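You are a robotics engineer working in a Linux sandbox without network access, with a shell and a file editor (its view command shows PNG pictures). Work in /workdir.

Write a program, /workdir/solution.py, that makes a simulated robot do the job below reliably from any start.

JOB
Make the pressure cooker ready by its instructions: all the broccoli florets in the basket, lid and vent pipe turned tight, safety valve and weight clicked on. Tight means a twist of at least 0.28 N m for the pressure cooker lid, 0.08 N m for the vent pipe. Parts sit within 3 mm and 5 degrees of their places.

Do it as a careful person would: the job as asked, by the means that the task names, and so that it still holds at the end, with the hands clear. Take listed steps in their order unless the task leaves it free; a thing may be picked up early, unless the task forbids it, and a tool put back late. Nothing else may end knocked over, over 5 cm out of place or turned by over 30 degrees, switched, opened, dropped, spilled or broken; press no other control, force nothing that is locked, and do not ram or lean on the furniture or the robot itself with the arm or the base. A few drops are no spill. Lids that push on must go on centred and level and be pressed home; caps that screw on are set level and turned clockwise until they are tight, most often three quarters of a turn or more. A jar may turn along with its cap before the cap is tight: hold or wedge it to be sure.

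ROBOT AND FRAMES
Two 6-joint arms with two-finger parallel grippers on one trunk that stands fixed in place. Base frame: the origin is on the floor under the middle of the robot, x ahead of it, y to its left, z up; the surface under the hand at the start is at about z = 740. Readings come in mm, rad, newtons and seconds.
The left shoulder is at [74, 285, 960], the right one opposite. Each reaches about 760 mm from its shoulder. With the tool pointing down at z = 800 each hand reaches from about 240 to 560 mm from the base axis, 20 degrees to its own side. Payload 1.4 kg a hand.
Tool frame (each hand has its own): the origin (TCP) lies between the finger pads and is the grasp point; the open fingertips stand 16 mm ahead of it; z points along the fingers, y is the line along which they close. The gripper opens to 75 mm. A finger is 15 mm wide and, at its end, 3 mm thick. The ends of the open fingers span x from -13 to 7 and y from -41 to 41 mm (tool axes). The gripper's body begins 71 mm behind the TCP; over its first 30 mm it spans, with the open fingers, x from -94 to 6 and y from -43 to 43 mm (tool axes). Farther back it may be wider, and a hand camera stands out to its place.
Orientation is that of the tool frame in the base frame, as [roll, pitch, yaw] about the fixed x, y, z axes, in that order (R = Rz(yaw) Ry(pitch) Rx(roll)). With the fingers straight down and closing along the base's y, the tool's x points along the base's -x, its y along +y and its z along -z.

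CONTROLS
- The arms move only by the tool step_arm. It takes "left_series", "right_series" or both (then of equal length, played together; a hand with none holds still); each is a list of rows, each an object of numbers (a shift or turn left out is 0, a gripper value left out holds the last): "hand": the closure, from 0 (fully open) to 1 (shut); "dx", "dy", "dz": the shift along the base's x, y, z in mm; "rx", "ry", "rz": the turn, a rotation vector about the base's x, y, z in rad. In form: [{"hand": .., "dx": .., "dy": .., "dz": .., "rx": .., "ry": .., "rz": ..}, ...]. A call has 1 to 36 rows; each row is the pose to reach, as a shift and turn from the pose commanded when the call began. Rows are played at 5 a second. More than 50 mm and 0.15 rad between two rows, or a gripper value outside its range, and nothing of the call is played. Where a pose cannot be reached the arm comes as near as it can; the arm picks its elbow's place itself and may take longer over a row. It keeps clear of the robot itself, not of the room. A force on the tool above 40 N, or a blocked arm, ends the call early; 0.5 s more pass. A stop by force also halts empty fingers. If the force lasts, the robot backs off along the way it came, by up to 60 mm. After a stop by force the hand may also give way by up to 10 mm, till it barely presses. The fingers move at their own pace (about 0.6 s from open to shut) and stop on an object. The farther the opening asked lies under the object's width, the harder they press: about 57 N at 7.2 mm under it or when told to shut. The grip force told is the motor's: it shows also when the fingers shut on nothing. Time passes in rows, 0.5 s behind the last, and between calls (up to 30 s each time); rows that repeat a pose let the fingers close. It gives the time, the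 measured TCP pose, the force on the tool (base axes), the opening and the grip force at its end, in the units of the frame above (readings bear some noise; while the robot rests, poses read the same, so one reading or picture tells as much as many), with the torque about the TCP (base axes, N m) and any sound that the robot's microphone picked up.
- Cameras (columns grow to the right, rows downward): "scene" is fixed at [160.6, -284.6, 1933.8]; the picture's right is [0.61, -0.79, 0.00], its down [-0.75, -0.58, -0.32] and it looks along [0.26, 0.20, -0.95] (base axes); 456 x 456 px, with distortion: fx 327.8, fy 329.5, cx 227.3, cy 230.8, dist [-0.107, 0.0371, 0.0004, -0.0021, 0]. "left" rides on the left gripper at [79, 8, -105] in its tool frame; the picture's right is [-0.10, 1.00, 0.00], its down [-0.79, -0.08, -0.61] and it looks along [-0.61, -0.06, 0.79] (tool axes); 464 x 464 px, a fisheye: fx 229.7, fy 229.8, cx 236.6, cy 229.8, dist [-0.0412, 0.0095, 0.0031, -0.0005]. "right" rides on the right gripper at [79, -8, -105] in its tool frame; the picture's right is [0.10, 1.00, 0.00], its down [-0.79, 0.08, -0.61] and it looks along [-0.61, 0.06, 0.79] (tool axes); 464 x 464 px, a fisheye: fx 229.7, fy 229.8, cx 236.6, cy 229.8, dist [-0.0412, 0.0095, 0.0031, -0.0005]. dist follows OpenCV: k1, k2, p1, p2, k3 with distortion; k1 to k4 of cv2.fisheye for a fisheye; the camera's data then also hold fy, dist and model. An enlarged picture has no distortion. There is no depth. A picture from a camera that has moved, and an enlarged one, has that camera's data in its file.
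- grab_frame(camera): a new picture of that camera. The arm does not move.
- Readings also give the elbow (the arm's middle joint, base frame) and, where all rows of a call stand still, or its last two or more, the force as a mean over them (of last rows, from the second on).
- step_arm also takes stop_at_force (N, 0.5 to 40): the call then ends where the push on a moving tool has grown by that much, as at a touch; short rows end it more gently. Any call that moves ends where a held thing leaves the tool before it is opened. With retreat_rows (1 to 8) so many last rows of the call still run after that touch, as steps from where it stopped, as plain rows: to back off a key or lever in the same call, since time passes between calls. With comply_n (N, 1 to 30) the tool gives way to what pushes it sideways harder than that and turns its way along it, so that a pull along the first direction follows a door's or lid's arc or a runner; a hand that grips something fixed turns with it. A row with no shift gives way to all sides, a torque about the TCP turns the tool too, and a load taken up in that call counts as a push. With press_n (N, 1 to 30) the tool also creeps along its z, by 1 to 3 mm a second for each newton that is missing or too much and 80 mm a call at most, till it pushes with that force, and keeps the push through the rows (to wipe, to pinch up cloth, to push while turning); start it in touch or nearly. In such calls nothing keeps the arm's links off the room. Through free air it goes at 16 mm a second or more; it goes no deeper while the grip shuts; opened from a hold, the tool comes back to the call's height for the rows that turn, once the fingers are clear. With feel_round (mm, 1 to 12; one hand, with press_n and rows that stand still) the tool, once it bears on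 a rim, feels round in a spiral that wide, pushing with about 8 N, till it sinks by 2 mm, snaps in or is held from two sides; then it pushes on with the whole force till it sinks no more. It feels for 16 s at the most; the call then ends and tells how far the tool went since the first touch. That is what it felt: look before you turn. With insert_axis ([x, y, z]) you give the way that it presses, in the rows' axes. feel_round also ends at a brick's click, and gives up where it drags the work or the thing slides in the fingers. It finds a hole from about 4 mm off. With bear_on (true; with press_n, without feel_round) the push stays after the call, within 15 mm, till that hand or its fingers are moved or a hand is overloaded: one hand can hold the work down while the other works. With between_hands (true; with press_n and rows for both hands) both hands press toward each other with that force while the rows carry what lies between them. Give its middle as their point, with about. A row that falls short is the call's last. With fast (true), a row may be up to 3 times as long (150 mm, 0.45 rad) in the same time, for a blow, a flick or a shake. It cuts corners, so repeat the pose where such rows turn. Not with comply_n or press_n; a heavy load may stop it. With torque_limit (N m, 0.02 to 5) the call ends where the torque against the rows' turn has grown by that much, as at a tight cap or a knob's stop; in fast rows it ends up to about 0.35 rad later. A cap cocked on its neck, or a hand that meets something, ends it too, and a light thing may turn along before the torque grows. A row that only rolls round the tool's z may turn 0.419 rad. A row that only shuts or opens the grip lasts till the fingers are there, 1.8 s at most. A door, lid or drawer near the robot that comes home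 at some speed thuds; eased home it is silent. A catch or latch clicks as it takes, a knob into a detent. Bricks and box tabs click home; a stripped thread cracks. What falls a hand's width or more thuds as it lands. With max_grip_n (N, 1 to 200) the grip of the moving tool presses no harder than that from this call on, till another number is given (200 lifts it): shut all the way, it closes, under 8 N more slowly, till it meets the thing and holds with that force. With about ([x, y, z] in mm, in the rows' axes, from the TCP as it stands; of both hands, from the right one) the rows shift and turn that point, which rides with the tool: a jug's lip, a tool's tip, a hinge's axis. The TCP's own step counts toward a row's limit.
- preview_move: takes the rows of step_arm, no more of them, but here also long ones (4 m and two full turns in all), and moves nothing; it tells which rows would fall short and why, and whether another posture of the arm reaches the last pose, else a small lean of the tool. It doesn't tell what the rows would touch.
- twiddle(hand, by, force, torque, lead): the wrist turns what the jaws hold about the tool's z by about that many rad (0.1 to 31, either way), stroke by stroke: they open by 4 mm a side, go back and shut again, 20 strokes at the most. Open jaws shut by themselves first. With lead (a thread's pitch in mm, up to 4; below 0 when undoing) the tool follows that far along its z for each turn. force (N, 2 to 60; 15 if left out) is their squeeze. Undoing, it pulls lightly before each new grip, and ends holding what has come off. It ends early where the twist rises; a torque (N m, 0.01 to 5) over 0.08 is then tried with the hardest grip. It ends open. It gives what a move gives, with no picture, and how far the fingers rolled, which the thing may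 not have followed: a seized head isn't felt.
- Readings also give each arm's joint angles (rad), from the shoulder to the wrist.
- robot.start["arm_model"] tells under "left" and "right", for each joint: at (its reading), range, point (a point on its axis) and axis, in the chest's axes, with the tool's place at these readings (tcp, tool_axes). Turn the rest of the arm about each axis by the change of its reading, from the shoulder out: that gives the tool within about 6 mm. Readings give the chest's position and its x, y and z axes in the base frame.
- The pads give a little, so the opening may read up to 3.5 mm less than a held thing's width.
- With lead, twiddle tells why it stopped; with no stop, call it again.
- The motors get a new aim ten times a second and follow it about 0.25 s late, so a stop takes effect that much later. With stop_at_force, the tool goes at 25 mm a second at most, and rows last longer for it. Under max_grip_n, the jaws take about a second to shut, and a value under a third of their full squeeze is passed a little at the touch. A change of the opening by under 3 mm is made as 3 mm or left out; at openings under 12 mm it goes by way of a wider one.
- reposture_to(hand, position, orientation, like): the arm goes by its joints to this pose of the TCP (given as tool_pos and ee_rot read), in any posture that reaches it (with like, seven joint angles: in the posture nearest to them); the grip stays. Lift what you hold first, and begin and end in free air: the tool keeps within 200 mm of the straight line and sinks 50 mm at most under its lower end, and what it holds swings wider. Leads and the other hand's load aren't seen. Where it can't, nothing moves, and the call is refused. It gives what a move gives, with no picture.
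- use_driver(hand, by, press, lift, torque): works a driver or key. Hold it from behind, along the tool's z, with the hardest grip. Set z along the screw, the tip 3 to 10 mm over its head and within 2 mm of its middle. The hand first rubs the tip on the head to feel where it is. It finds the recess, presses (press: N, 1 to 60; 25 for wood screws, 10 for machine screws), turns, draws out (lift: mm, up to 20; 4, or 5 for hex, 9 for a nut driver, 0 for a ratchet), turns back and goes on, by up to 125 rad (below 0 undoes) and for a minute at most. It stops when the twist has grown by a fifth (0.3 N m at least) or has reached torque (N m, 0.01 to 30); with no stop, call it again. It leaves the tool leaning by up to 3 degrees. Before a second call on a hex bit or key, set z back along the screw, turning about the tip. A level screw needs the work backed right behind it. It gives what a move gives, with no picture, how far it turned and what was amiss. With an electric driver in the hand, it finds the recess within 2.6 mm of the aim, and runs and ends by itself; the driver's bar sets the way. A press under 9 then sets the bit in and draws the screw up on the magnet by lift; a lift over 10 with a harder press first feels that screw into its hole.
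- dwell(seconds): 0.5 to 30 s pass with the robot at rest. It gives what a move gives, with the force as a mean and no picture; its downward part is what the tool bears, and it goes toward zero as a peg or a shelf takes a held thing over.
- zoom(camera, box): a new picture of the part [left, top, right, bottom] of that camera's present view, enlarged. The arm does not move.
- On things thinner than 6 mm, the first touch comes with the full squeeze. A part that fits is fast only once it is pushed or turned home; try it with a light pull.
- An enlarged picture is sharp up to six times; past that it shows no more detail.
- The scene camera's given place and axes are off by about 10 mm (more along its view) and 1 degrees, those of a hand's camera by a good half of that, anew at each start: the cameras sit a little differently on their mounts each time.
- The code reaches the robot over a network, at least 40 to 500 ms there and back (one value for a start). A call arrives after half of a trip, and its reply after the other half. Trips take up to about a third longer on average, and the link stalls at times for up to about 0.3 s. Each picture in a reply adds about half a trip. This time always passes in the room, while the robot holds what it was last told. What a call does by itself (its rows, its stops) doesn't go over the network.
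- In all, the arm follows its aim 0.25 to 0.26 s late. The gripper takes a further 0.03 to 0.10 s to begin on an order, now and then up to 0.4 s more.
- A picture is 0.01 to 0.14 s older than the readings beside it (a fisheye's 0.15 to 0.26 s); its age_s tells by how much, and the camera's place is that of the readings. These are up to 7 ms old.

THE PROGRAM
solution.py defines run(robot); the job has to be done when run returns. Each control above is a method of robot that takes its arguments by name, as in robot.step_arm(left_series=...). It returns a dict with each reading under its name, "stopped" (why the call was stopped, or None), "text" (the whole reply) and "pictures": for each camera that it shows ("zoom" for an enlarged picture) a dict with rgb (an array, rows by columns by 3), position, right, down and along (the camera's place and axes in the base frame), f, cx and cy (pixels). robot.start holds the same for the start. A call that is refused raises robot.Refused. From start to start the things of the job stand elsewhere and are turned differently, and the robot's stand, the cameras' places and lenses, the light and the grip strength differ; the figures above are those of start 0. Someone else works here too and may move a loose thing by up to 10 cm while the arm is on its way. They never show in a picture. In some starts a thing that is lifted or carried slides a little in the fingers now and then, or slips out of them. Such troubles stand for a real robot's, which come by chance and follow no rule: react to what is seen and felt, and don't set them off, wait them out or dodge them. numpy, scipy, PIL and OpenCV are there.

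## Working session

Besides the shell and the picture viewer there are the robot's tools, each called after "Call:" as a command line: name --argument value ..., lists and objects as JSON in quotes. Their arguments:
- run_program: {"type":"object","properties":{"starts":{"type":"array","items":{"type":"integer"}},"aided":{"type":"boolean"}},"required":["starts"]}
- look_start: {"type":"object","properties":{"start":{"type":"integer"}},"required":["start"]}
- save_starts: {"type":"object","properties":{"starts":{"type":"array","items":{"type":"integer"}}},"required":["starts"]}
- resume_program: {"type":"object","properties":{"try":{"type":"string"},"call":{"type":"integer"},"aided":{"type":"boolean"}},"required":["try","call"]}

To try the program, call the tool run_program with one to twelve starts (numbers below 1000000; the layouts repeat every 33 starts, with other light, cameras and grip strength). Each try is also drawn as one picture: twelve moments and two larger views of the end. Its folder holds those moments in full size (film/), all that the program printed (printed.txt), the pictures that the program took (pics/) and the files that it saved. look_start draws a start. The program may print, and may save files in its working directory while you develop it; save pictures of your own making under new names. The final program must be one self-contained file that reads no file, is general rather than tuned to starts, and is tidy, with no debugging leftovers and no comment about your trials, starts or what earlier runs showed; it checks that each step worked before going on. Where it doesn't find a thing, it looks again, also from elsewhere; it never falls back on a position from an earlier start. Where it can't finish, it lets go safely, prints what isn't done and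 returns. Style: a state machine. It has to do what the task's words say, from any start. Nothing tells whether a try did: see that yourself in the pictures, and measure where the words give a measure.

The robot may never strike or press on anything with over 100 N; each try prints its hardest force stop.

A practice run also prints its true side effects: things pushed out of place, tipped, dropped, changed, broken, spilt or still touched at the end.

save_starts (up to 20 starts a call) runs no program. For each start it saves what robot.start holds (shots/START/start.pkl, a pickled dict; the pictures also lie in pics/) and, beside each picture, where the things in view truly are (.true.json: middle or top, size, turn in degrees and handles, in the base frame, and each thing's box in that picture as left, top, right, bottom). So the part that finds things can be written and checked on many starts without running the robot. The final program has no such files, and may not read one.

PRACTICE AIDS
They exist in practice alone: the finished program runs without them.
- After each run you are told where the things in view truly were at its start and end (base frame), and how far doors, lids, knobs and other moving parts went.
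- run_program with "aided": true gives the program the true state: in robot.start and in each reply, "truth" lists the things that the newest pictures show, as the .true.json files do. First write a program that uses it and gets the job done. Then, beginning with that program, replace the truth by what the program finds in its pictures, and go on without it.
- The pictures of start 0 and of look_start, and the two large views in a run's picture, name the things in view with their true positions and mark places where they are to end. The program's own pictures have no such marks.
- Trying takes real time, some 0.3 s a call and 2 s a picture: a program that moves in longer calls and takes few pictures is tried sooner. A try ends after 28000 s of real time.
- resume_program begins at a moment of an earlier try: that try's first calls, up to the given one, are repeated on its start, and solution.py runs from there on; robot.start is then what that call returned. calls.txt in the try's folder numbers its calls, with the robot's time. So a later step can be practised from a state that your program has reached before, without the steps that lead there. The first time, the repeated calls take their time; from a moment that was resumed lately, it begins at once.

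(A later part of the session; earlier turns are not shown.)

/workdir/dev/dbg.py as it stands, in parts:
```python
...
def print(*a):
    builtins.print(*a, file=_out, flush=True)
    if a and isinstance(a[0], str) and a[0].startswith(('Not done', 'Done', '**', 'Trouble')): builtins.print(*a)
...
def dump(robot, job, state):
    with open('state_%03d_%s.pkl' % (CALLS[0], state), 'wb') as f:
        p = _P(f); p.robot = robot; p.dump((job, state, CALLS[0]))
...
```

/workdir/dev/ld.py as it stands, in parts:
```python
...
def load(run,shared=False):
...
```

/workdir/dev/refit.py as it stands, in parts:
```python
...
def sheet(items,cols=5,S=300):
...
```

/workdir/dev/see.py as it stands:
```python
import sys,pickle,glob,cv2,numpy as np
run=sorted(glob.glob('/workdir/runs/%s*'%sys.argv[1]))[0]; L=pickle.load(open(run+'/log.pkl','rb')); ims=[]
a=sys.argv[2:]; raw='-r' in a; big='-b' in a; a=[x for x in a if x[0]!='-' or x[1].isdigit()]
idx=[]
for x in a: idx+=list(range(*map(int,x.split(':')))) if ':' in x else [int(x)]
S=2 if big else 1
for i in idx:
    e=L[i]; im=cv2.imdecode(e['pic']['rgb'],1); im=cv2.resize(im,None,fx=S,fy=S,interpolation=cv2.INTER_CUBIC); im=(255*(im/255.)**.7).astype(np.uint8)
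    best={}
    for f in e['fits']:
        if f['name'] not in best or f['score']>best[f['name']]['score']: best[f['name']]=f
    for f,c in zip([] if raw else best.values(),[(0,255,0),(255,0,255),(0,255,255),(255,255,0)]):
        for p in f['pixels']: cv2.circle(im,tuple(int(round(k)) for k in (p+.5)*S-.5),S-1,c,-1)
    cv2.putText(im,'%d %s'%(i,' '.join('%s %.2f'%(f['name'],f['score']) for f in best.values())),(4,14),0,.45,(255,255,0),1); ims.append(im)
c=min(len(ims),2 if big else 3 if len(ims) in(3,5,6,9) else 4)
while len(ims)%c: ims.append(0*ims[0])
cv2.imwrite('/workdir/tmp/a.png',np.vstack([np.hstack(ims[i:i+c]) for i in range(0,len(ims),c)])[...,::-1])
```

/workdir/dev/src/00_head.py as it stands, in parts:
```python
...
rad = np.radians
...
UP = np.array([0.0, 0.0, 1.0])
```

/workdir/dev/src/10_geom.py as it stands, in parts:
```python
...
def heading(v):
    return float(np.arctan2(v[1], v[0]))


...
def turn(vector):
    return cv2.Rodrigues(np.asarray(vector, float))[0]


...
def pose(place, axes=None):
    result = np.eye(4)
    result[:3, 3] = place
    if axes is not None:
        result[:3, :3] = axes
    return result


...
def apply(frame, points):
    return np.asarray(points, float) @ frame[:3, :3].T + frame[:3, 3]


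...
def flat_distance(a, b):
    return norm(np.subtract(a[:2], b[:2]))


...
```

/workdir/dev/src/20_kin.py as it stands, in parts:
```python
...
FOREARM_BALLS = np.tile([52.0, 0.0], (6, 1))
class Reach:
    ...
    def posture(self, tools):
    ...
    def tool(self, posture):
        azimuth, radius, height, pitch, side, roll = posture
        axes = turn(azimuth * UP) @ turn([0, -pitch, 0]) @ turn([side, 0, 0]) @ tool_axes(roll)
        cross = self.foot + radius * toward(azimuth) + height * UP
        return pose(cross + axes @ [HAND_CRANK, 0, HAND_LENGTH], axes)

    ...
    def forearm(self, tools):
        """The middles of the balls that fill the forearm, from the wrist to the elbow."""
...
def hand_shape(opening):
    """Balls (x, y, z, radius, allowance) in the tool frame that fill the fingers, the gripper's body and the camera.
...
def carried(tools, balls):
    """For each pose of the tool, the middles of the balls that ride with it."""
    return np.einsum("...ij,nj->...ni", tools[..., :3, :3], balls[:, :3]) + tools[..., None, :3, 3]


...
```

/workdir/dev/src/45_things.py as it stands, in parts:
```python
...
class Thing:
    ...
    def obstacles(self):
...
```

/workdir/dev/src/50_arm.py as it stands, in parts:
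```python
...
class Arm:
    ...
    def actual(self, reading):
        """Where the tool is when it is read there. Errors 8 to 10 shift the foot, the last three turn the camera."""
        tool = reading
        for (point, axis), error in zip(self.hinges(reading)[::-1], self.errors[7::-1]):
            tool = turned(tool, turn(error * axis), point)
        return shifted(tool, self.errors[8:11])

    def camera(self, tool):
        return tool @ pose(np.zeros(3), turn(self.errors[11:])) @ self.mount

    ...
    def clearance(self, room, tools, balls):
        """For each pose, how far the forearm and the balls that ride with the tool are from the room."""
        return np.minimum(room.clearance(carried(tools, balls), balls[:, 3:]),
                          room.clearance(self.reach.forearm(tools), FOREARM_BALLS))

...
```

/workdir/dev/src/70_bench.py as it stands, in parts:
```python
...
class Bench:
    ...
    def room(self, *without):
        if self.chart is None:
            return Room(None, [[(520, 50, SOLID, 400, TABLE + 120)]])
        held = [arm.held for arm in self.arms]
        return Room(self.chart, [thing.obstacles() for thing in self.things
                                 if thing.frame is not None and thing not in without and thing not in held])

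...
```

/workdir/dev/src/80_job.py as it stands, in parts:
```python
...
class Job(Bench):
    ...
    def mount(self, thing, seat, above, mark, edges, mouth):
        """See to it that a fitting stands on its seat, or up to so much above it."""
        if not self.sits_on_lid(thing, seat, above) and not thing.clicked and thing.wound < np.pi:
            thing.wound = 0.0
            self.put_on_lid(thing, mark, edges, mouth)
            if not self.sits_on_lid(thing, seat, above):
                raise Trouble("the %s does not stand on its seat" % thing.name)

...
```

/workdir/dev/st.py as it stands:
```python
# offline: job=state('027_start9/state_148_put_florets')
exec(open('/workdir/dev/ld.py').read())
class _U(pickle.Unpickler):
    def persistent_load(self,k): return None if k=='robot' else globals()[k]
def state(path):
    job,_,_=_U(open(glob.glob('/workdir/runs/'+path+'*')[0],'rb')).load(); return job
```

View /workdir/tmp/a.png

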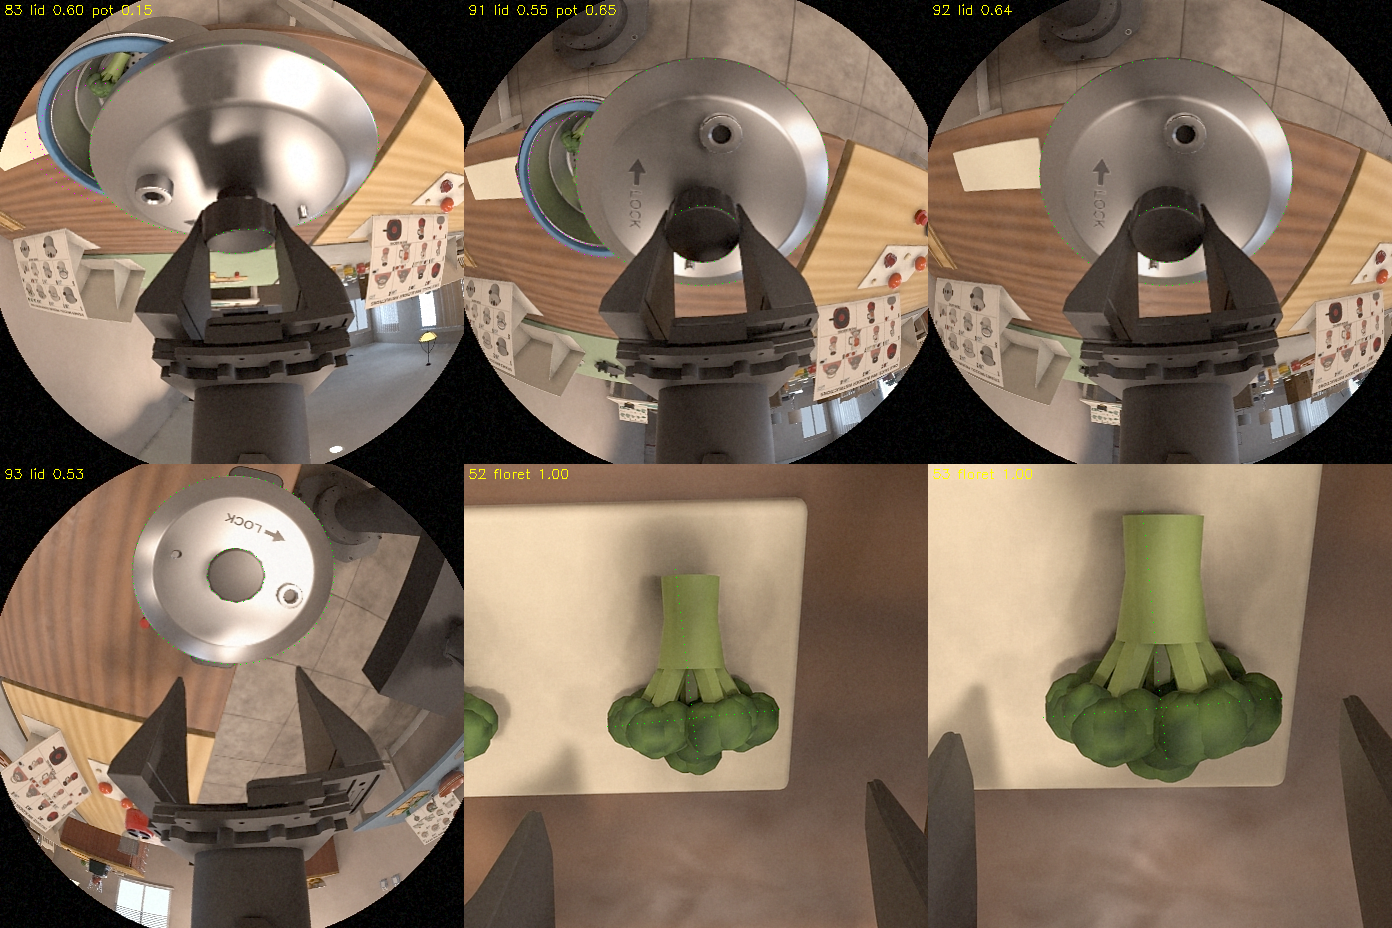

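```bash
cd /workdir && cat > tmp/tr.py <<'E'
import pickle,sys
L=pickle.load(open('runs/%s/log.pkl'%sys.argv[1],'rb')); names=sys.argv[2].split(',')
a,b=(map(int,sys.argv[3].split(':')) if len(sys.argv)>3 else (0,len(L)))
last={}
for i,e in enumerate(L[a:b],a):
    o=[]
    for t in e['truth'] or []:
        n=t['name'].split()[-1]
        if n in names:
            v=(tuple(t['centre']),t['yaw'],t['tilt'])
            if n not in last or max(abs(x-y) for x,y in zip(v[0],last[n][0]))>1.5 or abs(v[2]-last[n][2])>1: o.append((n,v)); last[n]=v
    if o: print(i,'call',e['call'],e['tag'],e['side'],o)
E
python3 tmp/tr.py 037_start44 pot,valve 30:140 | cut -c1-200; tail -5 runs/037_start44/printed.txt; grep -v '^   #' runs/037_start44/debug.txt | sed -n '/== put_ring/,/== recover/p' | cut -c1-200 | head -30
```

```text
30 call 72 slide_pot left [('pot', ((668.0, 105.0, 797.0), -90.0, 0)), ('valve', ((513.0, 461.0, 750.0), 28.0, 0))]
32 call 85 slide_pot left [('pot', ((422.0, 304.0, 797.0), -87.0, 0))]
54 call 194 recover left [('pot', ((422.0, 307.0, 797.0), -87.0, 0))]
79 call 300 put_lid left [('pot', ((426.0, 298.0, 809.0), -87.0, 10))]
80 call 307 put_lid left [('pot', ((401.0, 346.0, 802.0), -88.0, 4))]
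96 call 369 put_lid left [('pot', ((387.0, 346.0, 801.0), -88.0, 6))]
103 call 393 slide_pot left [('pot', ((419.0, 267.0, 797.0), -96.0, 0))]
Trouble: the fingers missed the floret.
Trouble: the pot is not where it was.
Trouble: the lid lay askew.
Done.
== put_ring call 249 cpu 31
   plan ring: right cost 20.5 lean 0 roll 89 spot (array([445.,  15., 748.]), '')
   shut 6.5 force 45.3 moved [ 0.5  0.3 -0.5] F [1.3 0.8 1.1]
   plan ring: left cost 4.0 lean 0 roll -32 spot None
   shut 6.7 force 47.3 moved [-0.5  0.1 -1.2] F [-1.6  0.9 -0.2]
   seated ring [ -0.2   0.8 110.6] 0.23095460552132005
== put_lid call 287 cpu 33
   plan lid: left cost 19.0 lean 52 roll -26 spot (array([625., 168., 740.]), '')
   shut 42.8 force 54.7 moved [ 0.   0.5 -0.1] F [2.7 0.3 0.5]
   plan lid: left cost 4.4 lean 30 roll 12 spot None
   shut 42.6 force 55.1 moved [-0.2 -0.3  0. ] F [0.7 0.6 0.2]
Trouble: the pot is not where it was.
== recover call 318 cpu 36
== put_ring call 393 cpu 41
   seated ring [  0.4   0.7 109.5] 0.17280783206006436
== put_lid call 395 cpu 42
   plan lid: left cost 6.0 lean 30 roll 31 spot None
   shut 42.8 force 54.7 moved [-0.1  0.5  0.1] F [-4.2  2.4  2.2]
   pot past lid [ 1.7 -1.5  0. ]
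   lid down at 108.67995761250779 [-0.1  0.9  2.7] None
   lid [  0.    0.  106.1] 0.5245761912193714 -47.74246522996665
== tighten_lid call 417 cpu 43
   shut 42.8 force 55.3 moved [-0.4  0.2 -1.4] F [-1.7 -1.5  0.2]
   !! stopped left stopped in row 29 (left hand): the torque grew by the amount asked; the commanded pose is now the measured one
   twisted 98.38732892035753 230.0 98.38732892035753
   !! stopped left stopped in row 6 (left hand): the torque grew by the amount asked; the commanded pose is now the measured one
   again 99.75036584406723
   lid [  0.    0.  103.2] 0.7168470198324577 -143.49645660527008
== put_pipe call 431 cpu 44
   plan vent pipe: right cost 16.0 lean 45 roll -83 spot (array([436.,  60., 748.]), '')
```

```bash
cd /workdir && python3 dev/see.py 037_start44 78 79 80 85 87 99 -r; cat > tmp/q.py <<'E'
exec(open('dev/st.py').read())
job=state('037_start44/state_287')
import pickle
L=pickle.load(open('runs/037_start44/log.pkl','rb'))
arm=job.left
print('front',job.chart.front,'pot',job.pot.place, arm.reach.foot)
for i in (78,79,80,81,82):
    e=L[i]; tool=arm.actual(e['tool']); print(i,e['call'],tool[:3,3],np.degrees(arm.reach.posture(tool))[[0,3,4,5]], e['q'], arm.clearance(job.room(job.lid),tool[None],hand_shape(60)), job.room(job.lid).clearance(arm.reach.forearm(tool[None]),FOREARM_BALLS))
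print(arm.reach.forearm(arm.actual(L[79]['tool'])[None]), FOREARM_BALLS)
E
python3 tmp/q.py; sed -n 290,308p runs/037_start44/calls.txt; cat dev/src/20_kin.py | sed -n 60,118p
```

```text
front 343.0 pot [429.25 305.32 739.91] [ 59.8 299.9 959.9]
78 297 [670.75 420.25 805.53] [ 16.84  42.71 -28.1  -24.66] [-0.323, 1.121, 0.0, 1.002, 0.333, 1.044, -0.375] [33.24] [113.89]
79 300 [627.57 162.35 815.95] [-15.72  48.19  10.63  12.14] [0.241, 0.866, 0.0, 1.48, 0.014, 1.712, 0.265] [29.45] [103.73]
80 307 [593.03 167.39 841.09] [-15.02  29.01   7.03  13.16] [0.229, 0.909, 0.0, 1.122, 0.663, 1.653, 0.284] [36.91] [171.4]
81 310 [608.24 178.07 810.48] [-13.47  28.87   6.41  12.05] [0.204, 1.009, 0.0, 1.056, 0.632, 1.642, 0.265] [14.71] [143.5]
82 316 [612.98 179.08 811.37] [-13.26  27.26   6.29  11.53] [0.199, 1.063, 0.0, 0.939, 0.721, 1.639, 0.255] [18.03] [147.22]
[[[ 478.38  182.1  1008.19]
  [ 436.47  193.9  1033.65]
  [ 394.56  205.69 1059.12]
  [ 352.64  217.49 1084.58]
  [ 310.73  229.28 1110.04]
  [ 268.81  241.08 1135.5 ]]] [[52.  0.]
 [52.  0.]
 [52.  0.]
 [52.  0.]
 [52.  0.]
 [52.  0.]]
290 631.6 s step_arm
291 632.0 s grab_frame
292 634.2 s step_arm
293 635.7 s step_arm
294 637.2 s step_arm
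295 638.9 s step_arm
296 640.8 s step_arm
297 641.2 s grab_frame
298 646.8 s step_arm
299 648.4 s step_arm
300 648.8 s grab_frame
301 651.2 s step_arm
302 654.5 s step_arm
303 656.2 s step_arm
304 658.3 s step_arm
305 660.3 s step_arm
306 661.8 s step_arm
307 662.2 s grab_frame
308 664.6 s step_arm
                (root + out * ahead + up * UP, across),
                (cross, np.cos(pitch) * ahead + np.sin(pitch) * UP), (cross, tool[:3, 2])]

    def forearm(self, tools):
        """The middles of the balls that fill the forearm, from the wrist to the elbow."""
        azimuth, radius, height, pitch, _, _ = self.posture(tools)[..., None]
        out, up, shoulder, _ = self.fold(radius, height, pitch)
        shares = np.linspace(0, 1, len(FOREARM_BALLS))
        out = SHOULDER_OUT + out + shares * (UPPER_ARM * np.sin(shoulder) - out)
        up = up + shares * (UPPER_ARM * np.cos(shoulder) - up)
        return self.foot + np.stack([out * np.cos(azimuth), out * np.sin(azimuth), up], -1)

    def slack(self, tools, wrist_error=0.0, roll_error=0.0):
        """How far the poses are inside the arm's limits, in mm (a hundredth of a rad counts as one)."""
        _, radius, height, pitch, side, roll = self.posture(tools)
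        out, up, shoulder, bend = self.fold(radius, height, pitch)
        elbow = bend + FOREARM_BEND
        wrist = np.pi - pitch - shoulder - elbow - wrist_error
        joints = [2.95 - elbow, shoulder + 0.6, 1.5 - abs(wrist), 1.35 - abs(side), 1.96 - abs(roll + roll_error)]
        return np.min([UPPER_ARM + FOREARM - 7 - np.hypot(out, up), out - 110, 100 * np.min(joints, 0)], 0)


def hand_shape(opening):
    """Balls (x, y, z, radius, allowance) in the tool frame that fill the fingers, the gripper's body and the camera.

    The allowance counts as clearance: the fingertips are placed better than the rest and have to come close.
    """
    balls = []
    for side in (-1, 1):
        for x, z, thick, radius in ((-2, 13, 3, 3), (2, 2, 5, 4), (-9, 2, 5, 4), (0, -16, 12, 6), (-17, -16, 10, 6),
                                    (-2, -38, 22, 9), (-38, -38, 16, 8), (-8, -60, 34, 10), (-45, -60, 30, 10),
                                    (-66, -56, 16, 8), (-86, -70, 20, 9)):
            balls.append((x, side * (opening / 2 + max(thick - radius, radius / 2)), z, radius))
        balls += [(x, side * 32, -88, 13) for x in (-6, -44, -82)]
    balls += [(-44, 0, -120, 32), (-44, 0, -166, 34), (-90, 0, -180, 40), (-44, 0, -230, 45)]
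    balls += [(x, 0, -135 + 0.16 * (x + 16), 8) for x in (0, 20, 40, 60)] + [(88, y, -116, 21) for y in (-11, 11)]
    balls = np.array(balls, float)
    return np.column_stack([balls, np.clip(0.15 * (balls[:, 2] + 30), 0, 6)])


def carried(tools, balls):
    """For each pose of the tool, the middles of the balls that ride with it."""
    return np.einsum("...ij,nj->...ni", tools[..., :3, :3], balls[:, :3]) + tools[..., None, :3, 3]


def fingertips(opening):
    """The foremost corners of the fingers in the tool frame."""
    return np.array([(x, side * (opening / 2 + 1), z) for x, z in ((6.8, 16.8), (-4.6, 16.7), (-19, 0)) for side in (-1, 1)])


def hand_blocks(opening):
    """Convex blocks in the tool frame that cover what the hand camera sees of its own hand."""
    tip = [(7, 0, 17), (8, 2, 15), (8.5, 6.5, -13.5), (8.5, 0, -13.5), (-5, 0, 17), (-19, 0, 0), (-31, 0, -13.5)]
    root = [(8.5, 6.5, -13.5), (8.5, 0, -13.5), (-31, 0, -13.5), (9.5, 22.5, -52), (10, 26, -68), (10, 0, -68),
            (-44, 0, -29.5), (-90, 0, -68), (-90, 20, -68)]
    blocks = [(np.array(block) + [0, opening / 2, 0]) * [1, side, 1] for block in (tip, root) for side in (-1, 1)]
    for xs, ys, zs in (((-94, 10), (-50, 50), (-105, -60)), ((-76, -10), (-34, 34), (-190, -100))):
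        blocks.append(np.array([(x, y, z) for x in xs for y in ys for z in zs], float))
    return blocks
```

View /workdir/tmp/a.png

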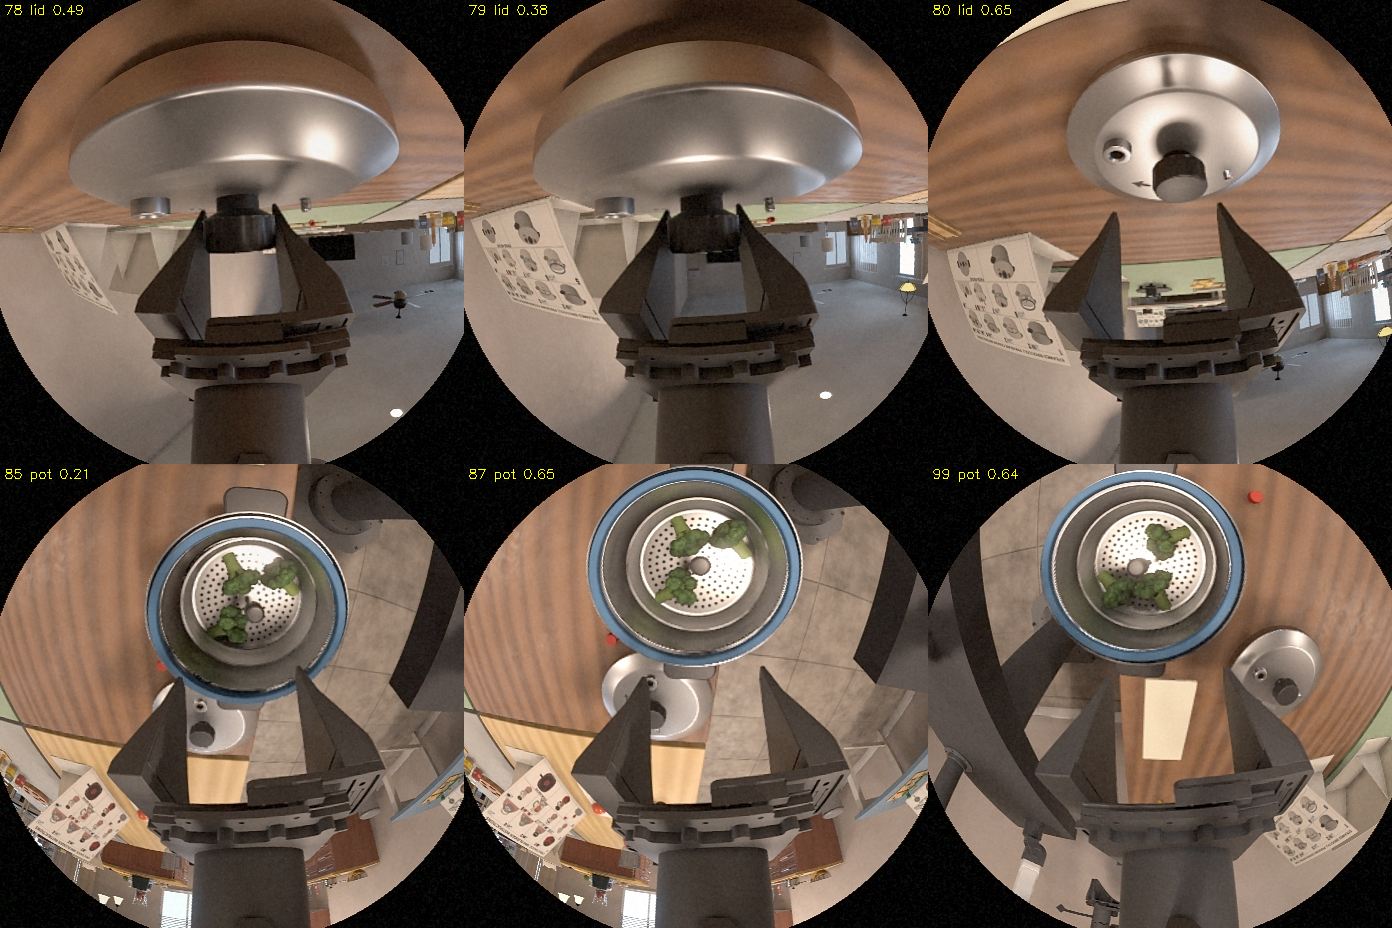

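```bash
cd /workdir && python3 - <<'E'
import pickle
L=pickle.load(open('runs/037_start44/log.pkl','rb'))
for i in (75,78,79,80,82,83,85,87,93,99,103,104):
    print(i,L[i]['call'],round(L[i]['t'],1),[(t['name'].split()[-1][:5],*map(int,t['centre']),t['tilt']) for t in L[i]['truth'] if t['name'].split()[-1] in('pot','trivet','basket','ring','floret','lid')])
print([(t['name'],t['centre'],t['size']) for t in L[85]['truth']])
E
```

```text
Traceback (most recent call last):
  File "<stdin>", line 4, in <module>
TypeError: type NoneType doesn't define __round__ method
```

View /workdir/runs/037_start44/film.png

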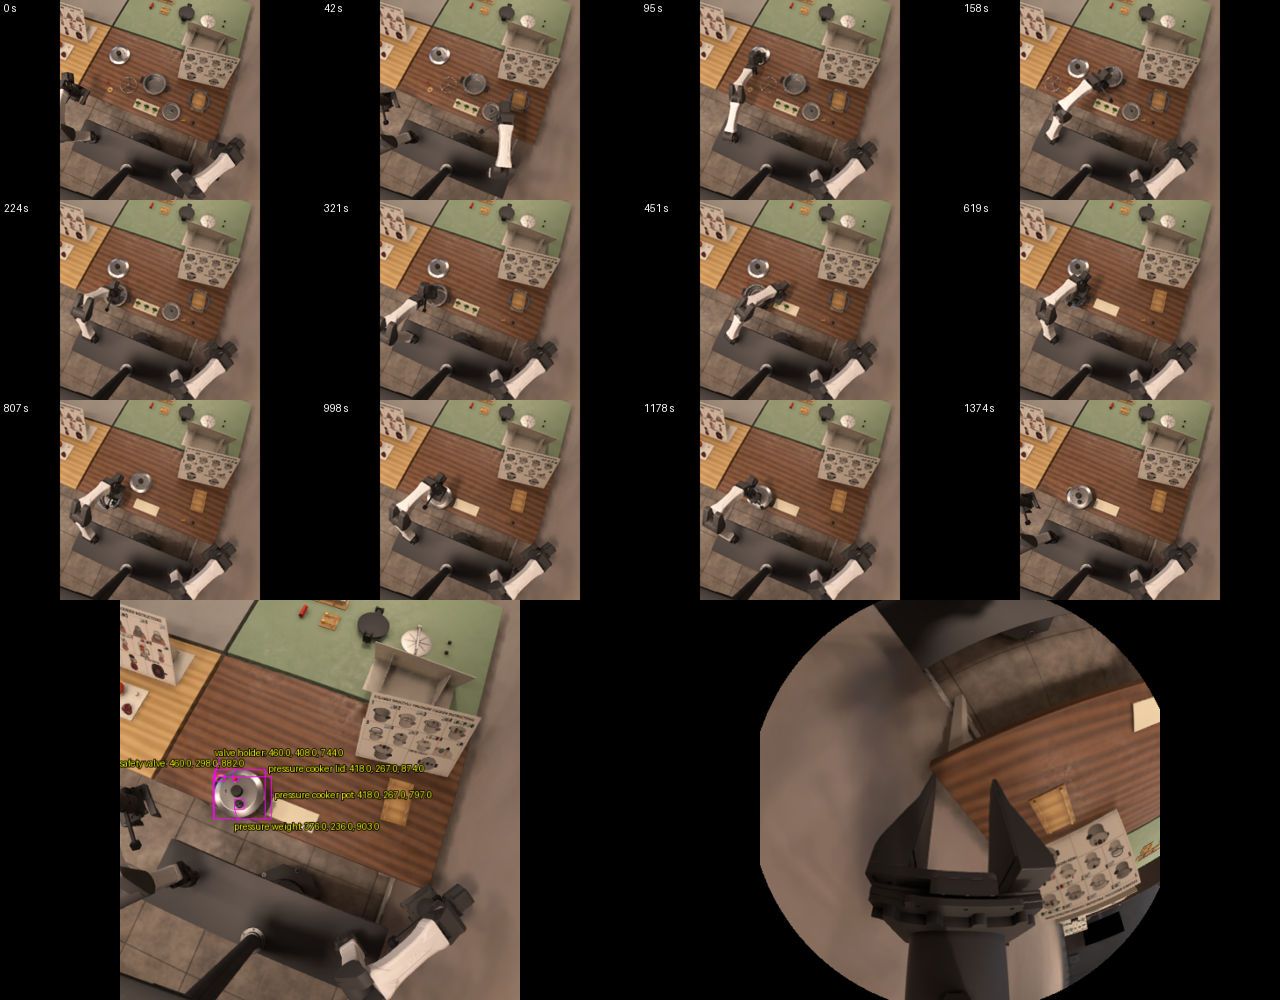

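```bash
cd /workdir && python3 - <<'E'
import pickle
L=pickle.load(open('runs/037_start44/log.pkl','rb'))
for i in (75,76,77,78,79,80,82,83,85,87,93,99,103,104):
    print(i,L[i]['call'],[(t['name'].split()[-1][:5],*map(int,t['centre']),t['tilt']) for t in L[i]['truth'] if t['name'].split()[-1] in('pot','trivet','basket','ring','holder','lid')])
print([(t['name'],t['centre'],t['size']) for t in L[85]['truth'] if 'holder' in t['name'] or 'pot' in t['name']])
E
ls runs/037_start44/film | tr '\n' ' '
```

```text
75 287 [('pot', 422, 308, 797, 0), ('trive', 422, 308, 758, 0), ('baske', 422, 307, 808, 0), ('ring', 420, 309, 854, 0), ('lid', 668, 428, 769, 0), ('holde', 460, 410, 744, 0)]
76 289 [('pot', 422, 308, 797, 0), ('trive', 422, 308, 758, 0), ('baske', 422, 307, 808, 0), ('ring', 420, 309, 854, 0), ('lid', 668, 428, 769, 0), ('holde', 460, 410, 744, 0)]
77 291 [('pot', 422, 308, 797, 0), ('trive', 422, 308, 758, 0), ('baske', 422, 307, 808, 0), ('ring', 420, 309, 854, 0), ('lid', 668, 428, 769, 0), ('holde', 460, 410, 744, 0)]
78 297 [('pot', 422, 308, 797, 0), ('trive', 422, 308, 758, 0), ('baske', 422, 307, 808, 0), ('ring', 420, 309, 854, 0), ('lid', 657, 426, 785, 2), ('holde', 460, 410, 744, 0)]
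79 300 [('pot', 426, 298, 809, 10), ('trive', 423, 304, 771, 10), ('baske', 427, 296, 820, 10), ('ring', 428, 290, 866, 10), ('lid', 619, 165, 802, 2), ('holde', 460, 410, 744, 0)]
80 307 [('pot', 401, 346, 802, 4), ('trive', 405, 343, 763, 4), ('baske', 396, 345, 813, 4), ('ring', 396, 344, 859, 4), ('lid', 610, 184, 769, 0), ('holde', 461, 410, 745, 1)]
82 316 [('pot', 401, 346, 802, 4), ('trive', 405, 343, 763, 4), ('baske', 396, 345, 813, 4), ('ring', 396, 344, 859, 4), ('lid', 602, 185, 790, 2), ('holde', 461, 410, 745, 1)]
83 318 [('pot', 401, 346, 802, 4), ('trive', 405, 343, 763, 4), ('baske', 396, 345, 813, 4), ('ring', 396, 344, 859, 4), ('lid', 407, 424, 913, 0), ('holde', 461, 410, 745, 1)]
85 330 [('pot', 401, 346, 802, 4), ('trive', 405, 343, 763, 4), ('baske', 396, 345, 813, 4), ('ring', 399, 345, 859, 4), ('lid', 450, 575, 769, 0), ('holde', 461, 410, 745, 0)]
87 333 [('pot', 401, 346, 802, 4), ('trive', 405, 343, 763, 4), ('baske', 396, 345, 813, 4), ('ring', 399, 345, 859, 4), ('lid', 450, 575, 769, 0), ('holde', 461, 410, 745, 0)]
93 357 [('pot', 401, 345, 802, 4), ('trive', 406, 345, 763, 4), ('baske', 400, 346, 813, 4), ('ring', 398, 345, 859, 4), ('lid', 397, 342, 882, 4), ('holde', 461, 410, 745, 0)]
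99 378 [('pot', 387, 346, 801, 6), ('trive', 395, 343, 763, 6), ('baske', 386, 347, 812, 6), ('ring', 381, 348, 858, 6), ('lid', 618, 185, 769, 0), ('holde', 461, 410, 745, 1)]
103 393 [('pot', 419, 267, 797, 0), ('trive', 423, 265, 758, 0), ('baske', 419, 269, 808, 0), ('ring', 419, 266, 854, 0), ('lid', 618, 185, 769, 0), ('holde', 460, 408, 744, 0)]
104 395 [('pot', 419, 267, 797, 0), ('trive', 423, 265, 758, 0), ('baske', 419, 269, 808, 0), ('ring', 419, 266, 854, 0), ('lid', 618, 185, 769, 0), ('holde', 460, 408, 744, 0)]
[('pressure cooker pot', [401.0, 346.0, 802.0], [244.0, 184.0, 114.0]), ('valve holder', [461.0, 410.0, 745.0], [48.0, 46.0, 9.0])]
00_0s.png 01_42s.png 02_95s.png 03_158s.png 04_224s.png 05_321s.png 06_451s.png 07_619s.png 08_807s.png 09_998s.png 10_1178s.png 11_1374s.png 
```

```bash
cd /workdir && cat > tmp/q.py <<'E'
exec(open('dev/st.py').read())
job=state('037_start44/state_287')
import pickle
L=pickle.load(open('runs/037_start44/log.pkl','rb'))
arm=job.left
print('pot',job.pot.place,np.degrees(heading(job.pot.frame[:,0])),job.pot.obstacles())
e=L[79]; tool=arm.actual(e['tool'])
b=hand_shape(43); c=carried(tool[None],b)[0]
for x,y in zip(c,b):
    if x[0]<540: print(x,y)
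print(arm.camera(tool)[:3,3], arm.mount[:3,3])
print([(t['name'],t.get('handles')) for t in e['truth'] if 'pot' in t['name']])
E
python3 tmp/q.py; python3 - <<'E'
from PIL import Image
import glob
im=Image.open('/workdir/runs/037_start44/film/07_619s.png'); print(im.size)
E
```

```text
pot [429.25 305.32 739.91] 43.145897810545 [[  429.25   305.32    77.      92.     853.91]
 [  358.71   224.12 -1000.      16.     826.91]
 [  343.66   240.18 -1000.      16.     826.91]
 [  514.85   370.47 -1000.      16.     826.91]
 [  499.8    386.52 -1000.      16.     826.91]]
[531.05 167.14 957.91] [ -44.    0. -166.   34.    0.]
[482.72 168.48 999.84] [ -44.    0. -230.   45.    0.]
[527.56 165.11 902.72] [   0.      0.   -132.44    8.      0.  ]
[516.86 164.44 885.53] [  20.      0.   -129.24    8.      0.  ]
[506.17 163.76 868.35] [  40.      0.   -126.04    8.      0.  ]
[495.48 163.09 851.16] [  60.      0.   -122.84    8.      0.  ]
[482.33 151.11 825.95] [  88.  -11. -116.   21.    0.]
[482.24 173.09 825.15] [  88.   11. -116.   21.    0.]
[491.38 168.18 822.8 ] [  83.77    6.   -107.59]
[('pressure cooker pot', None)]
(640, 400)
```

```bash
cd /workdir; cat dev/src/35_fit.py | sed -n 1,195p; cat dev/st.py dev/refit.py
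```

```text
# ---------------------------------------------------------------- fitting edge models to pictures

# What changes in the logarithms of red, green and blue on leaving a thing across its edge.
ANY = (0.0, 0.0, 0.0)
GREY = (1.0, 0.0, -1.0)
DARK = (0.6, 0.3, 0.0)
LIGHT = (-0.33, -0.33, -0.33)
BLUE = (0.7, 0.0, -0.7)
RED = (-0.7, 0.7, 0.0)
BRASS = (0.0, -1.0, 1.0)


def edges(points, along, outward, colour, weight=1.0):
    """Rows of point, tangent, outward direction, colour change and weight, in a thing's own frame."""
    rows = np.empty((len(points), 13))
    rows[:, :3], rows[:, 3:6], rows[:, 6:9], rows[:, 9:12], rows[:, 12] = points, along, outward, colour, weight
    return rows


def rim(radius, height, colour, count=60, weight=1.0, centre=(0.0, 0.0)):
    outward = circle(1.0, 0.0, count)
    return edges(circle(radius, height, count, centre), np.cross(UP, outward), outward, colour, weight)


def wire(middles, along, thickness, eye, colour, weight=1.0):
    """Both flanks of a round wire, as seen from the eye."""
    side = unit(np.cross(along, middles - eye))
    return np.vstack([edges(middles + sign * thickness / 2 * side, along, sign * side, colour, weight)
                      for sign in (-1, 1)])


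def hoop(radius, height, thickness, eye, colour, count=60, weight=1.0):
    along = np.cross(UP, circle(1.0, 0.0, count))
    return wire(circle(radius, height, count), along, thickness, eye, colour, weight)


def turned_body(profile, centre=(0.0, 0.0), count=48):
    return np.vstack([circle(radius, height, count, centre) for radius, height in profile])


def as_seen(points, eye, toward_point):
    """The points on a picture plane across the line of sight."""
    local = (points - eye) @ turn_onto(UP, unit(toward_point - eye))
    return (1000 * local[:, :2] / np.maximum(local[:, 2:], 1.0)).astype(np.float32)


def outline(body, eye, colour, count=48, weight=1.0):
    """The outline of a convex body, given by its corners, as seen from the eye."""
    middle = body.mean(0)
    flat = as_seen(body, eye, middle)
    order = cv2.convexHull(flat, returnPoints=False)[:, 0]
    order = np.r_[order, order[0]]
    run = np.r_[0, np.cumsum(np.linalg.norm(np.diff(flat[order], axis=0), axis=1))]
    at = np.interp((np.arange(count) + 0.5) / count * run[-1], run, np.arange(len(order)))
    a, b = body[order[at.astype(int)]], body[order[at.astype(int) + 1]]
    points = a + (at % 1)[:, None] * (b - a)
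    return edges(points, unit(b - a), unit(points - middle), colour, weight)


def creases(prism, eye):
    """The edges of an upright prism, given by its lower and then its upper corners, that face the eye."""
    low, high = np.split(prism, 2)
    facing = np.sum((low + np.roll(low, -1, 0)) * (eye - low), 1) > 0
    shown = np.r_[facing | (eye[2] > high[0, 2]), facing | (eye[2] < low[0, 2]), facing | np.roll(facing, 1)]
    a = np.repeat(np.vstack([high, low, low])[shown], 4, 0)
    b = np.repeat(np.vstack([np.roll(high, -1, 0), np.roll(low, -1, 0), high])[shown], 4, 0)
    return edges(a + np.resize([0.2, 0.4, 0.6, 0.8], (len(a), 1)) * (b - a), unit(b - a), UP, ANY)


def not_behind(rows, body, eye, margin=6.0):
    """The rows that a convex body does not cover."""
    middle = body.mean(0)
    hull = cv2.convexHull(as_seen(body, eye, middle))
    depth = [cv2.pointPolygonTest(hull, (float(x), float(y)), True) for x, y in as_seen(rows[:, :3], eye, middle)]
    return rows[np.array(depth) < -margin] if len(rows) else rows


class Probe:
    """The picture's edges near a model's edges: where they lie across them, and how each shift moves the model."""

    def __init__(self, view, rows, frame, reach, pivot):
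        points = apply(frame, rows[:, :3])
        pixels = view.project(points)
        slopes = np.stack([view.project(points + 0.1 * axis) - pixels for axis in np.eye(3)], 2) / 0.1
        along = unit(np.einsum("nij,nj->ni", slopes, rows[:, 3:6] @ frame[:3, :3].T))
        outward = np.einsum("nij,nj->ni", slopes, rows[:, 6:9] @ frame[:3, :3].T)
        normal = along[:, ::-1] * [1, -1]
        normal *= np.where(np.sum(normal * outward, 1, keepdims=True) < 0, -1, 1)
        push = np.einsum("ni,nij->nj", normal, slopes)
        self.jacobian = np.hstack([push, np.cross(points - pivot, push)])
        self.weight = rows[:, 12] * view.shows(pixels)
        self.seen = self.weight.sum() / max(rows[:, 12].sum(), 1e-6)

        offsets = np.arange(-reach - 2, reach + 3)
        across = pixels[:, None] + offsets[:, None] * normal[:, None]
        values = sum(view.sample(view.sharp, across + step * along[:, None]) for step in (-1.5, 0, 1.5)) / 3
        change = values[:, 2:] - values[:, :-2]
        signed = np.einsum("nkc,nc->nk", change, rows[:, 9:12])
        response = np.where(rows[:, 9:12].any(1)[:, None], signed, np.linalg.norm(change, axis=2) * 0.45)
        before, middle, after = response[:, :-2], response[:, 1:-1], response[:, 2:]
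        peaks = np.where((middle > before) & (middle >= after) & view.shows(across[:, 2:-2]), middle, 0)
        best = np.argsort(-peaks, 1)[:, :min(6, reach)]
        fine = 0.5 * (before - after) / np.minimum(before - 2 * middle + after, -1e-6)
        self.place = best - reach + np.clip(np.take_along_axis(fine, best, 1), -0.5, 0.5)
        height = np.maximum(np.take_along_axis(peaks, best, 1) - 0.015, 0)
        self.strength = height / (height + 0.06)

    def match(self, change, width):
        return self.strength * np.exp(-0.5 * ((self.place - (self.jacobian @ change)[:, None]) / width) ** 2)

    def scores(self, changes, width):
        grid = np.arange(-60, 61)
        table = np.max(self.strength[:, None] * np.exp(-0.5 * ((self.place[:, None] - grid[:, None]) / width) ** 2), 2)
        columns = np.clip(np.round(self.jacobian @ changes.T).astype(int) + 60, 0, 120)
        return self.weight @ np.take_along_axis(table, columns, 1) / max(self.weight.sum(), 1e-6)


class Fit:
    """A pose with the mean strength of the edges that bear it out and the share of the model in view."""

    def __init__(self, frame, score, seen):
        self.frame, self.score, self.seen = frame, score, seen
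        self.place = frame[:3, 3]


def leeway(across, up, tilt, yaw=0.01):
    """The inverse spread of a guess at a thing that stands on something."""
    return np.diag(np.array([across, across, up, tilt, tilt, yaw], float) ** -2)


def leeway_in_hand(tool, slide, swing):
    """The same for a thing between the fingers, which can slide along them and swing about their closing line."""
    axes = np.kron(np.eye(2), tool[:3, :3])
    return axes @ np.diag(np.array([slide, 1.2, slide, min(swing, 0.03), swing, 0.03], float) ** -2) @ axes.T


def fit(view, model, guess, information, search=0.0, height=0.0):
    """Fit model(eye) from a guess that has some leeway.

    search is the width in mm over which other starting points are tried; height is that of the pivot.
    """

    def probe(frame, reach):
        rows = model(apply(inverse(frame), view.eye))
        return Probe(view, rows, frame, reach, apply(frame, height * UP))

    def moved(frame, change):
        return shifted(turned(frame, turn(change[3:]), apply(frame, height * UP)), change[:3])

    def offset(frame):
        return np.r_[apply(frame, height * UP) - apply(guess, height * UP),
                     turn_vector(frame[:3, :3] @ guess[:3, :3].T)]

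    def refine(frame, widths):
        for width in widths:
            edge, change, off = probe(frame, int(3 * width) + 3), np.zeros(6), offset(frame)
            for _ in range(5):
                match = edge.match(change, width)
                mass = match.sum(1) + 1e-9
                weight = 0.3 * edge.weight * match.max(1) * mass / (mass + 0.1) / width ** 2
                wanted = np.sum(match * edge.place, 1) / mass
                normal = edge.jacobian.T * weight
                change = np.linalg.solve(normal @ edge.jacobian + information,
                                         normal @ wanted - information @ off)
            frame = moved(frame, change)
        return Fit(frame, edge.weight @ edge.match(change, 1.0).max(1) / max(edge.weight.sum(), 1e-6), edge.seen)

    def scanned(depth):
        """The best starting points at one distance from the eye."""
        frame = shifted(guess, depth * sight[:, 2])
        scale = norm(view.project(pivot + depth * sight[:, 2] + sight[:, 0]) - view.project(pivot))
        reach = int(np.clip(search * scale, 4, 45))
        steps = np.arange(-reach, reach + 1, 1.5) / scale
        grid = np.stack(np.meshgrid(steps, steps, [0.0], indexing="ij"), -1)[:, :, 0] @ sight.T
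        changes = np.concatenate([grid, 0 * grid], -1)
        edge = probe(frame, reach + 6)
        scores = edge.scores(changes.reshape(-1, 6), 1.8).reshape(grid.shape[:2]) * min(1, 3 * edge.seen)
        tops = np.argwhere(scores == ndimage.maximum_filter(scores, 5))
        return [(scores[i, j], moved(frame, changes[i, j])) for i, j in tops]

    starts = [guess]
    if search:
        pivot = apply(guess, height * UP)
        sight = turn_onto(UP, unit(pivot - view.eye))
        pixels = view.project(apply(guess, model(apply(inverse(guess), view.eye))[:, :3]))
        step = 3.0 * norm(pivot - view.eye) / np.linalg.norm(pixels - pixels.mean(0), axis=1).mean()
        count = int(np.clip(round(2 / np.sqrt(information[2, 2]) / step), 0, 7))
        found = sum((scanned(k * step) for k in range(-count, count + 1)), [])
        starts += [frame for _, frame in sorted(found, key=lambda one: -one[0])[:6]]
    rough = [refine(start, (3.0, 2.0, 1.3)) for start in starts]
    best = max(rough, key=lambda one: one.score * one.seen ** 0.25
               - 0.004 * offset(one.frame) @ information @ offset(one.frame))
    return refine(best.frame, (1.0, 0.8))
# offline: job=state('027_start9/state_148_put_florets')
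exec(open('/workdir/dev/ld.py').read())
class _U(pickle.Unpickler):
    def persistent_load(self,k): return None if k=='robot' else globals()[k]
def state(path):
    job,_,_=_U(open(glob.glob('/workdir/runs/'+path+'*')[0],'rb')).load(); return job
# refit logged fits with other models: cases(name) -> (view, logged fit, truth)
from ld import *
import os
def cases(name,runs,least=0.3,near=25):
    out=[]
    for r in runs:
        L=load(r)
        for i,e in enumerate(L):
            fs=[f for f in e.get('fits',[]) if f['name']==name]
            if not fs: continue
            f=max(fs,key=lambda f:f['score'])
            ts=[t for t in e['truth'] or [] if t['name'].split()[-1]==name]
            if not ts: continue
            t=ts[0]; c=apply(f['frame'],[0,0,t['size'][2]/2])
            if norm(c-t['centre'])<near: out.append((r,i,e['v'],f,t))
    return out
def sheet(items,cols=5,S=300):
    ims=[]
    for v,pts,label in items:
        u=v.project(pts); lo,hi=u.min(0),u.max(0); c=(lo+hi)/2; h=max(hi-lo)*.65; k=S/(2*h)
        M=np.array([[k,0,S/2-k*c[0]],[0,k,S/2-k*c[1]]]); im=bright(cv2.warpAffine(v.rgb,M,(S,S),flags=cv2.INTER_CUBIC))
        for p in u[v.shows(u)]@M[:,:2].T+M[:,2]: cv2.circle(im,(int(round(p[0])),int(round(p[1]))),1,(0,255,0),-1)
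        cv2.putText(im,label,(3,13),0,.45,(255,255,0),1); ims.append(im)
    while len(ims)%cols: ims.append(0*ims[0])
    cv2.imwrite('/workdir/tmp/a.png',np.vstack([np.hstack(ims[i:i+cols]) for i in range(0,len(ims),cols)])[...,::-1])
```

```bash
cd /workdir && cat > tmp/q.py <<'E'
exec(open('dev/st.py').read())
import glob,pickle,os
for d in sorted(glob.glob('runs/0[23]*_start*')):
    if int(os.path.basename(d)[:3])<26: continue
    try: L=pickle.load(open(d+'/log.pkl','rb'))
    except Exception: continue
    out=[]
    for st in ('draw_lid','put_trivet','put_pipe'):
        fs=sorted(glob.glob(d+'/state_*_%s.pkl'%st))
        if not fs: continue
        call=int(os.path.basename(fs[0]).split('_')[1])
        try: job=state(os.path.basename(d)+'/state_%03d_%s'%(call,st))
        except Exception as ex: out.append(str(ex)[:30]); continue
        ts=[t for e in L if e['call']<=call for t in e['truth'] or [] if t['name'].endswith('pot')]
        if ts: out.append(round((np.degrees(heading(job.pot.frame[:,0]))-ts[-1]['yaw']+90)%180-90))
    print(os.path.basename(d),out)
E
python3 tmp/q.py 2>&1 | tail -40
```

```text
026_start10 [5, -5, -5]
026_start34 [-3, -3, -3]
026_start7 [0, 2]
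026_start9 []
027_start37 [0, -2, -2]
027_start40 [0, 6, 6]
027_start43 [8, -5, -5]
027_start9 [0, 0]
028_start33 []
028_start35 []
029_start40 [0, 7, 7]
029_start9 [0, 1, 1]
030_start4 [0, -2, -2]
030_start41 [-3, 0, 0]
030_start6 [-1, 5, 5]
030_start67 [-3]
031_start11 [0]
031_start35 [-2]
031_start67 [-3]
032_start11 [0]
033_start36 [0, 2, 2]
033_start4 [0, -1, -1]
033_start44 [0]
033_start67 [0, -8, -8]
034_start44 []
035_start44 []
036_start44 [-3]
036_start77 [-3]
037_start38 [0, 0, 0]
037_start4 [0, -1, -1]
037_start44 [0, -50, -41]
037_start76 [5, -16, -16]
```

```bash
cd /workdir && cat > tmp/h1.py <<'E'
import sys; sys.path.insert(0,'/workdir/dev')
from refit import *
import glob
runs=[os.path.basename(d) for d in sorted(glob.glob('/workdir/runs/0[23]*_start*')) if int(os.path.basename(d)[:3])>=26 and os.path.exists(d+'/log.pkl')]
C=[]
for r in runs:
    L=load(r)
    for i,e in enumerate(L):
        if e['tag']!='slide_pot': continue
        fs=[f for f in e['fits'] if f['name']=='pot' and f['score']>.5]
        ts=[t for t in e['truth'] or [] if t['name'].endswith('pot')]
        if fs and ts and flat_distance(e['v'].eye,fs[0]['frame'][:3,3])<60: C.append((r,i,e['v'],fs[0]['frame'],ts[0]['yaw']))
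print(len(C))
pickle.dump([(r,i) for r,i,*_ in C],open('/workdir/tmp/h1.pkl','wb'))
items=[]
for r,i,v,f,yaw in C[-12:]:
    fr=pose(f[:3,3],turn(rad(yaw)*UP))
    pts=np.array([(s*x,y,87) for s in(-1,1) for x,y in [(122,y) for y in range(-18,19,6)]+[(x,t*26) for t in(-1,1) for x in range(98,116,6)]],float)
    items.append((v,apply(fr,pts),r+' %d'%i))
sheet(items,4,350)
E
python3 tmp/h1.py
```

```text
21
```

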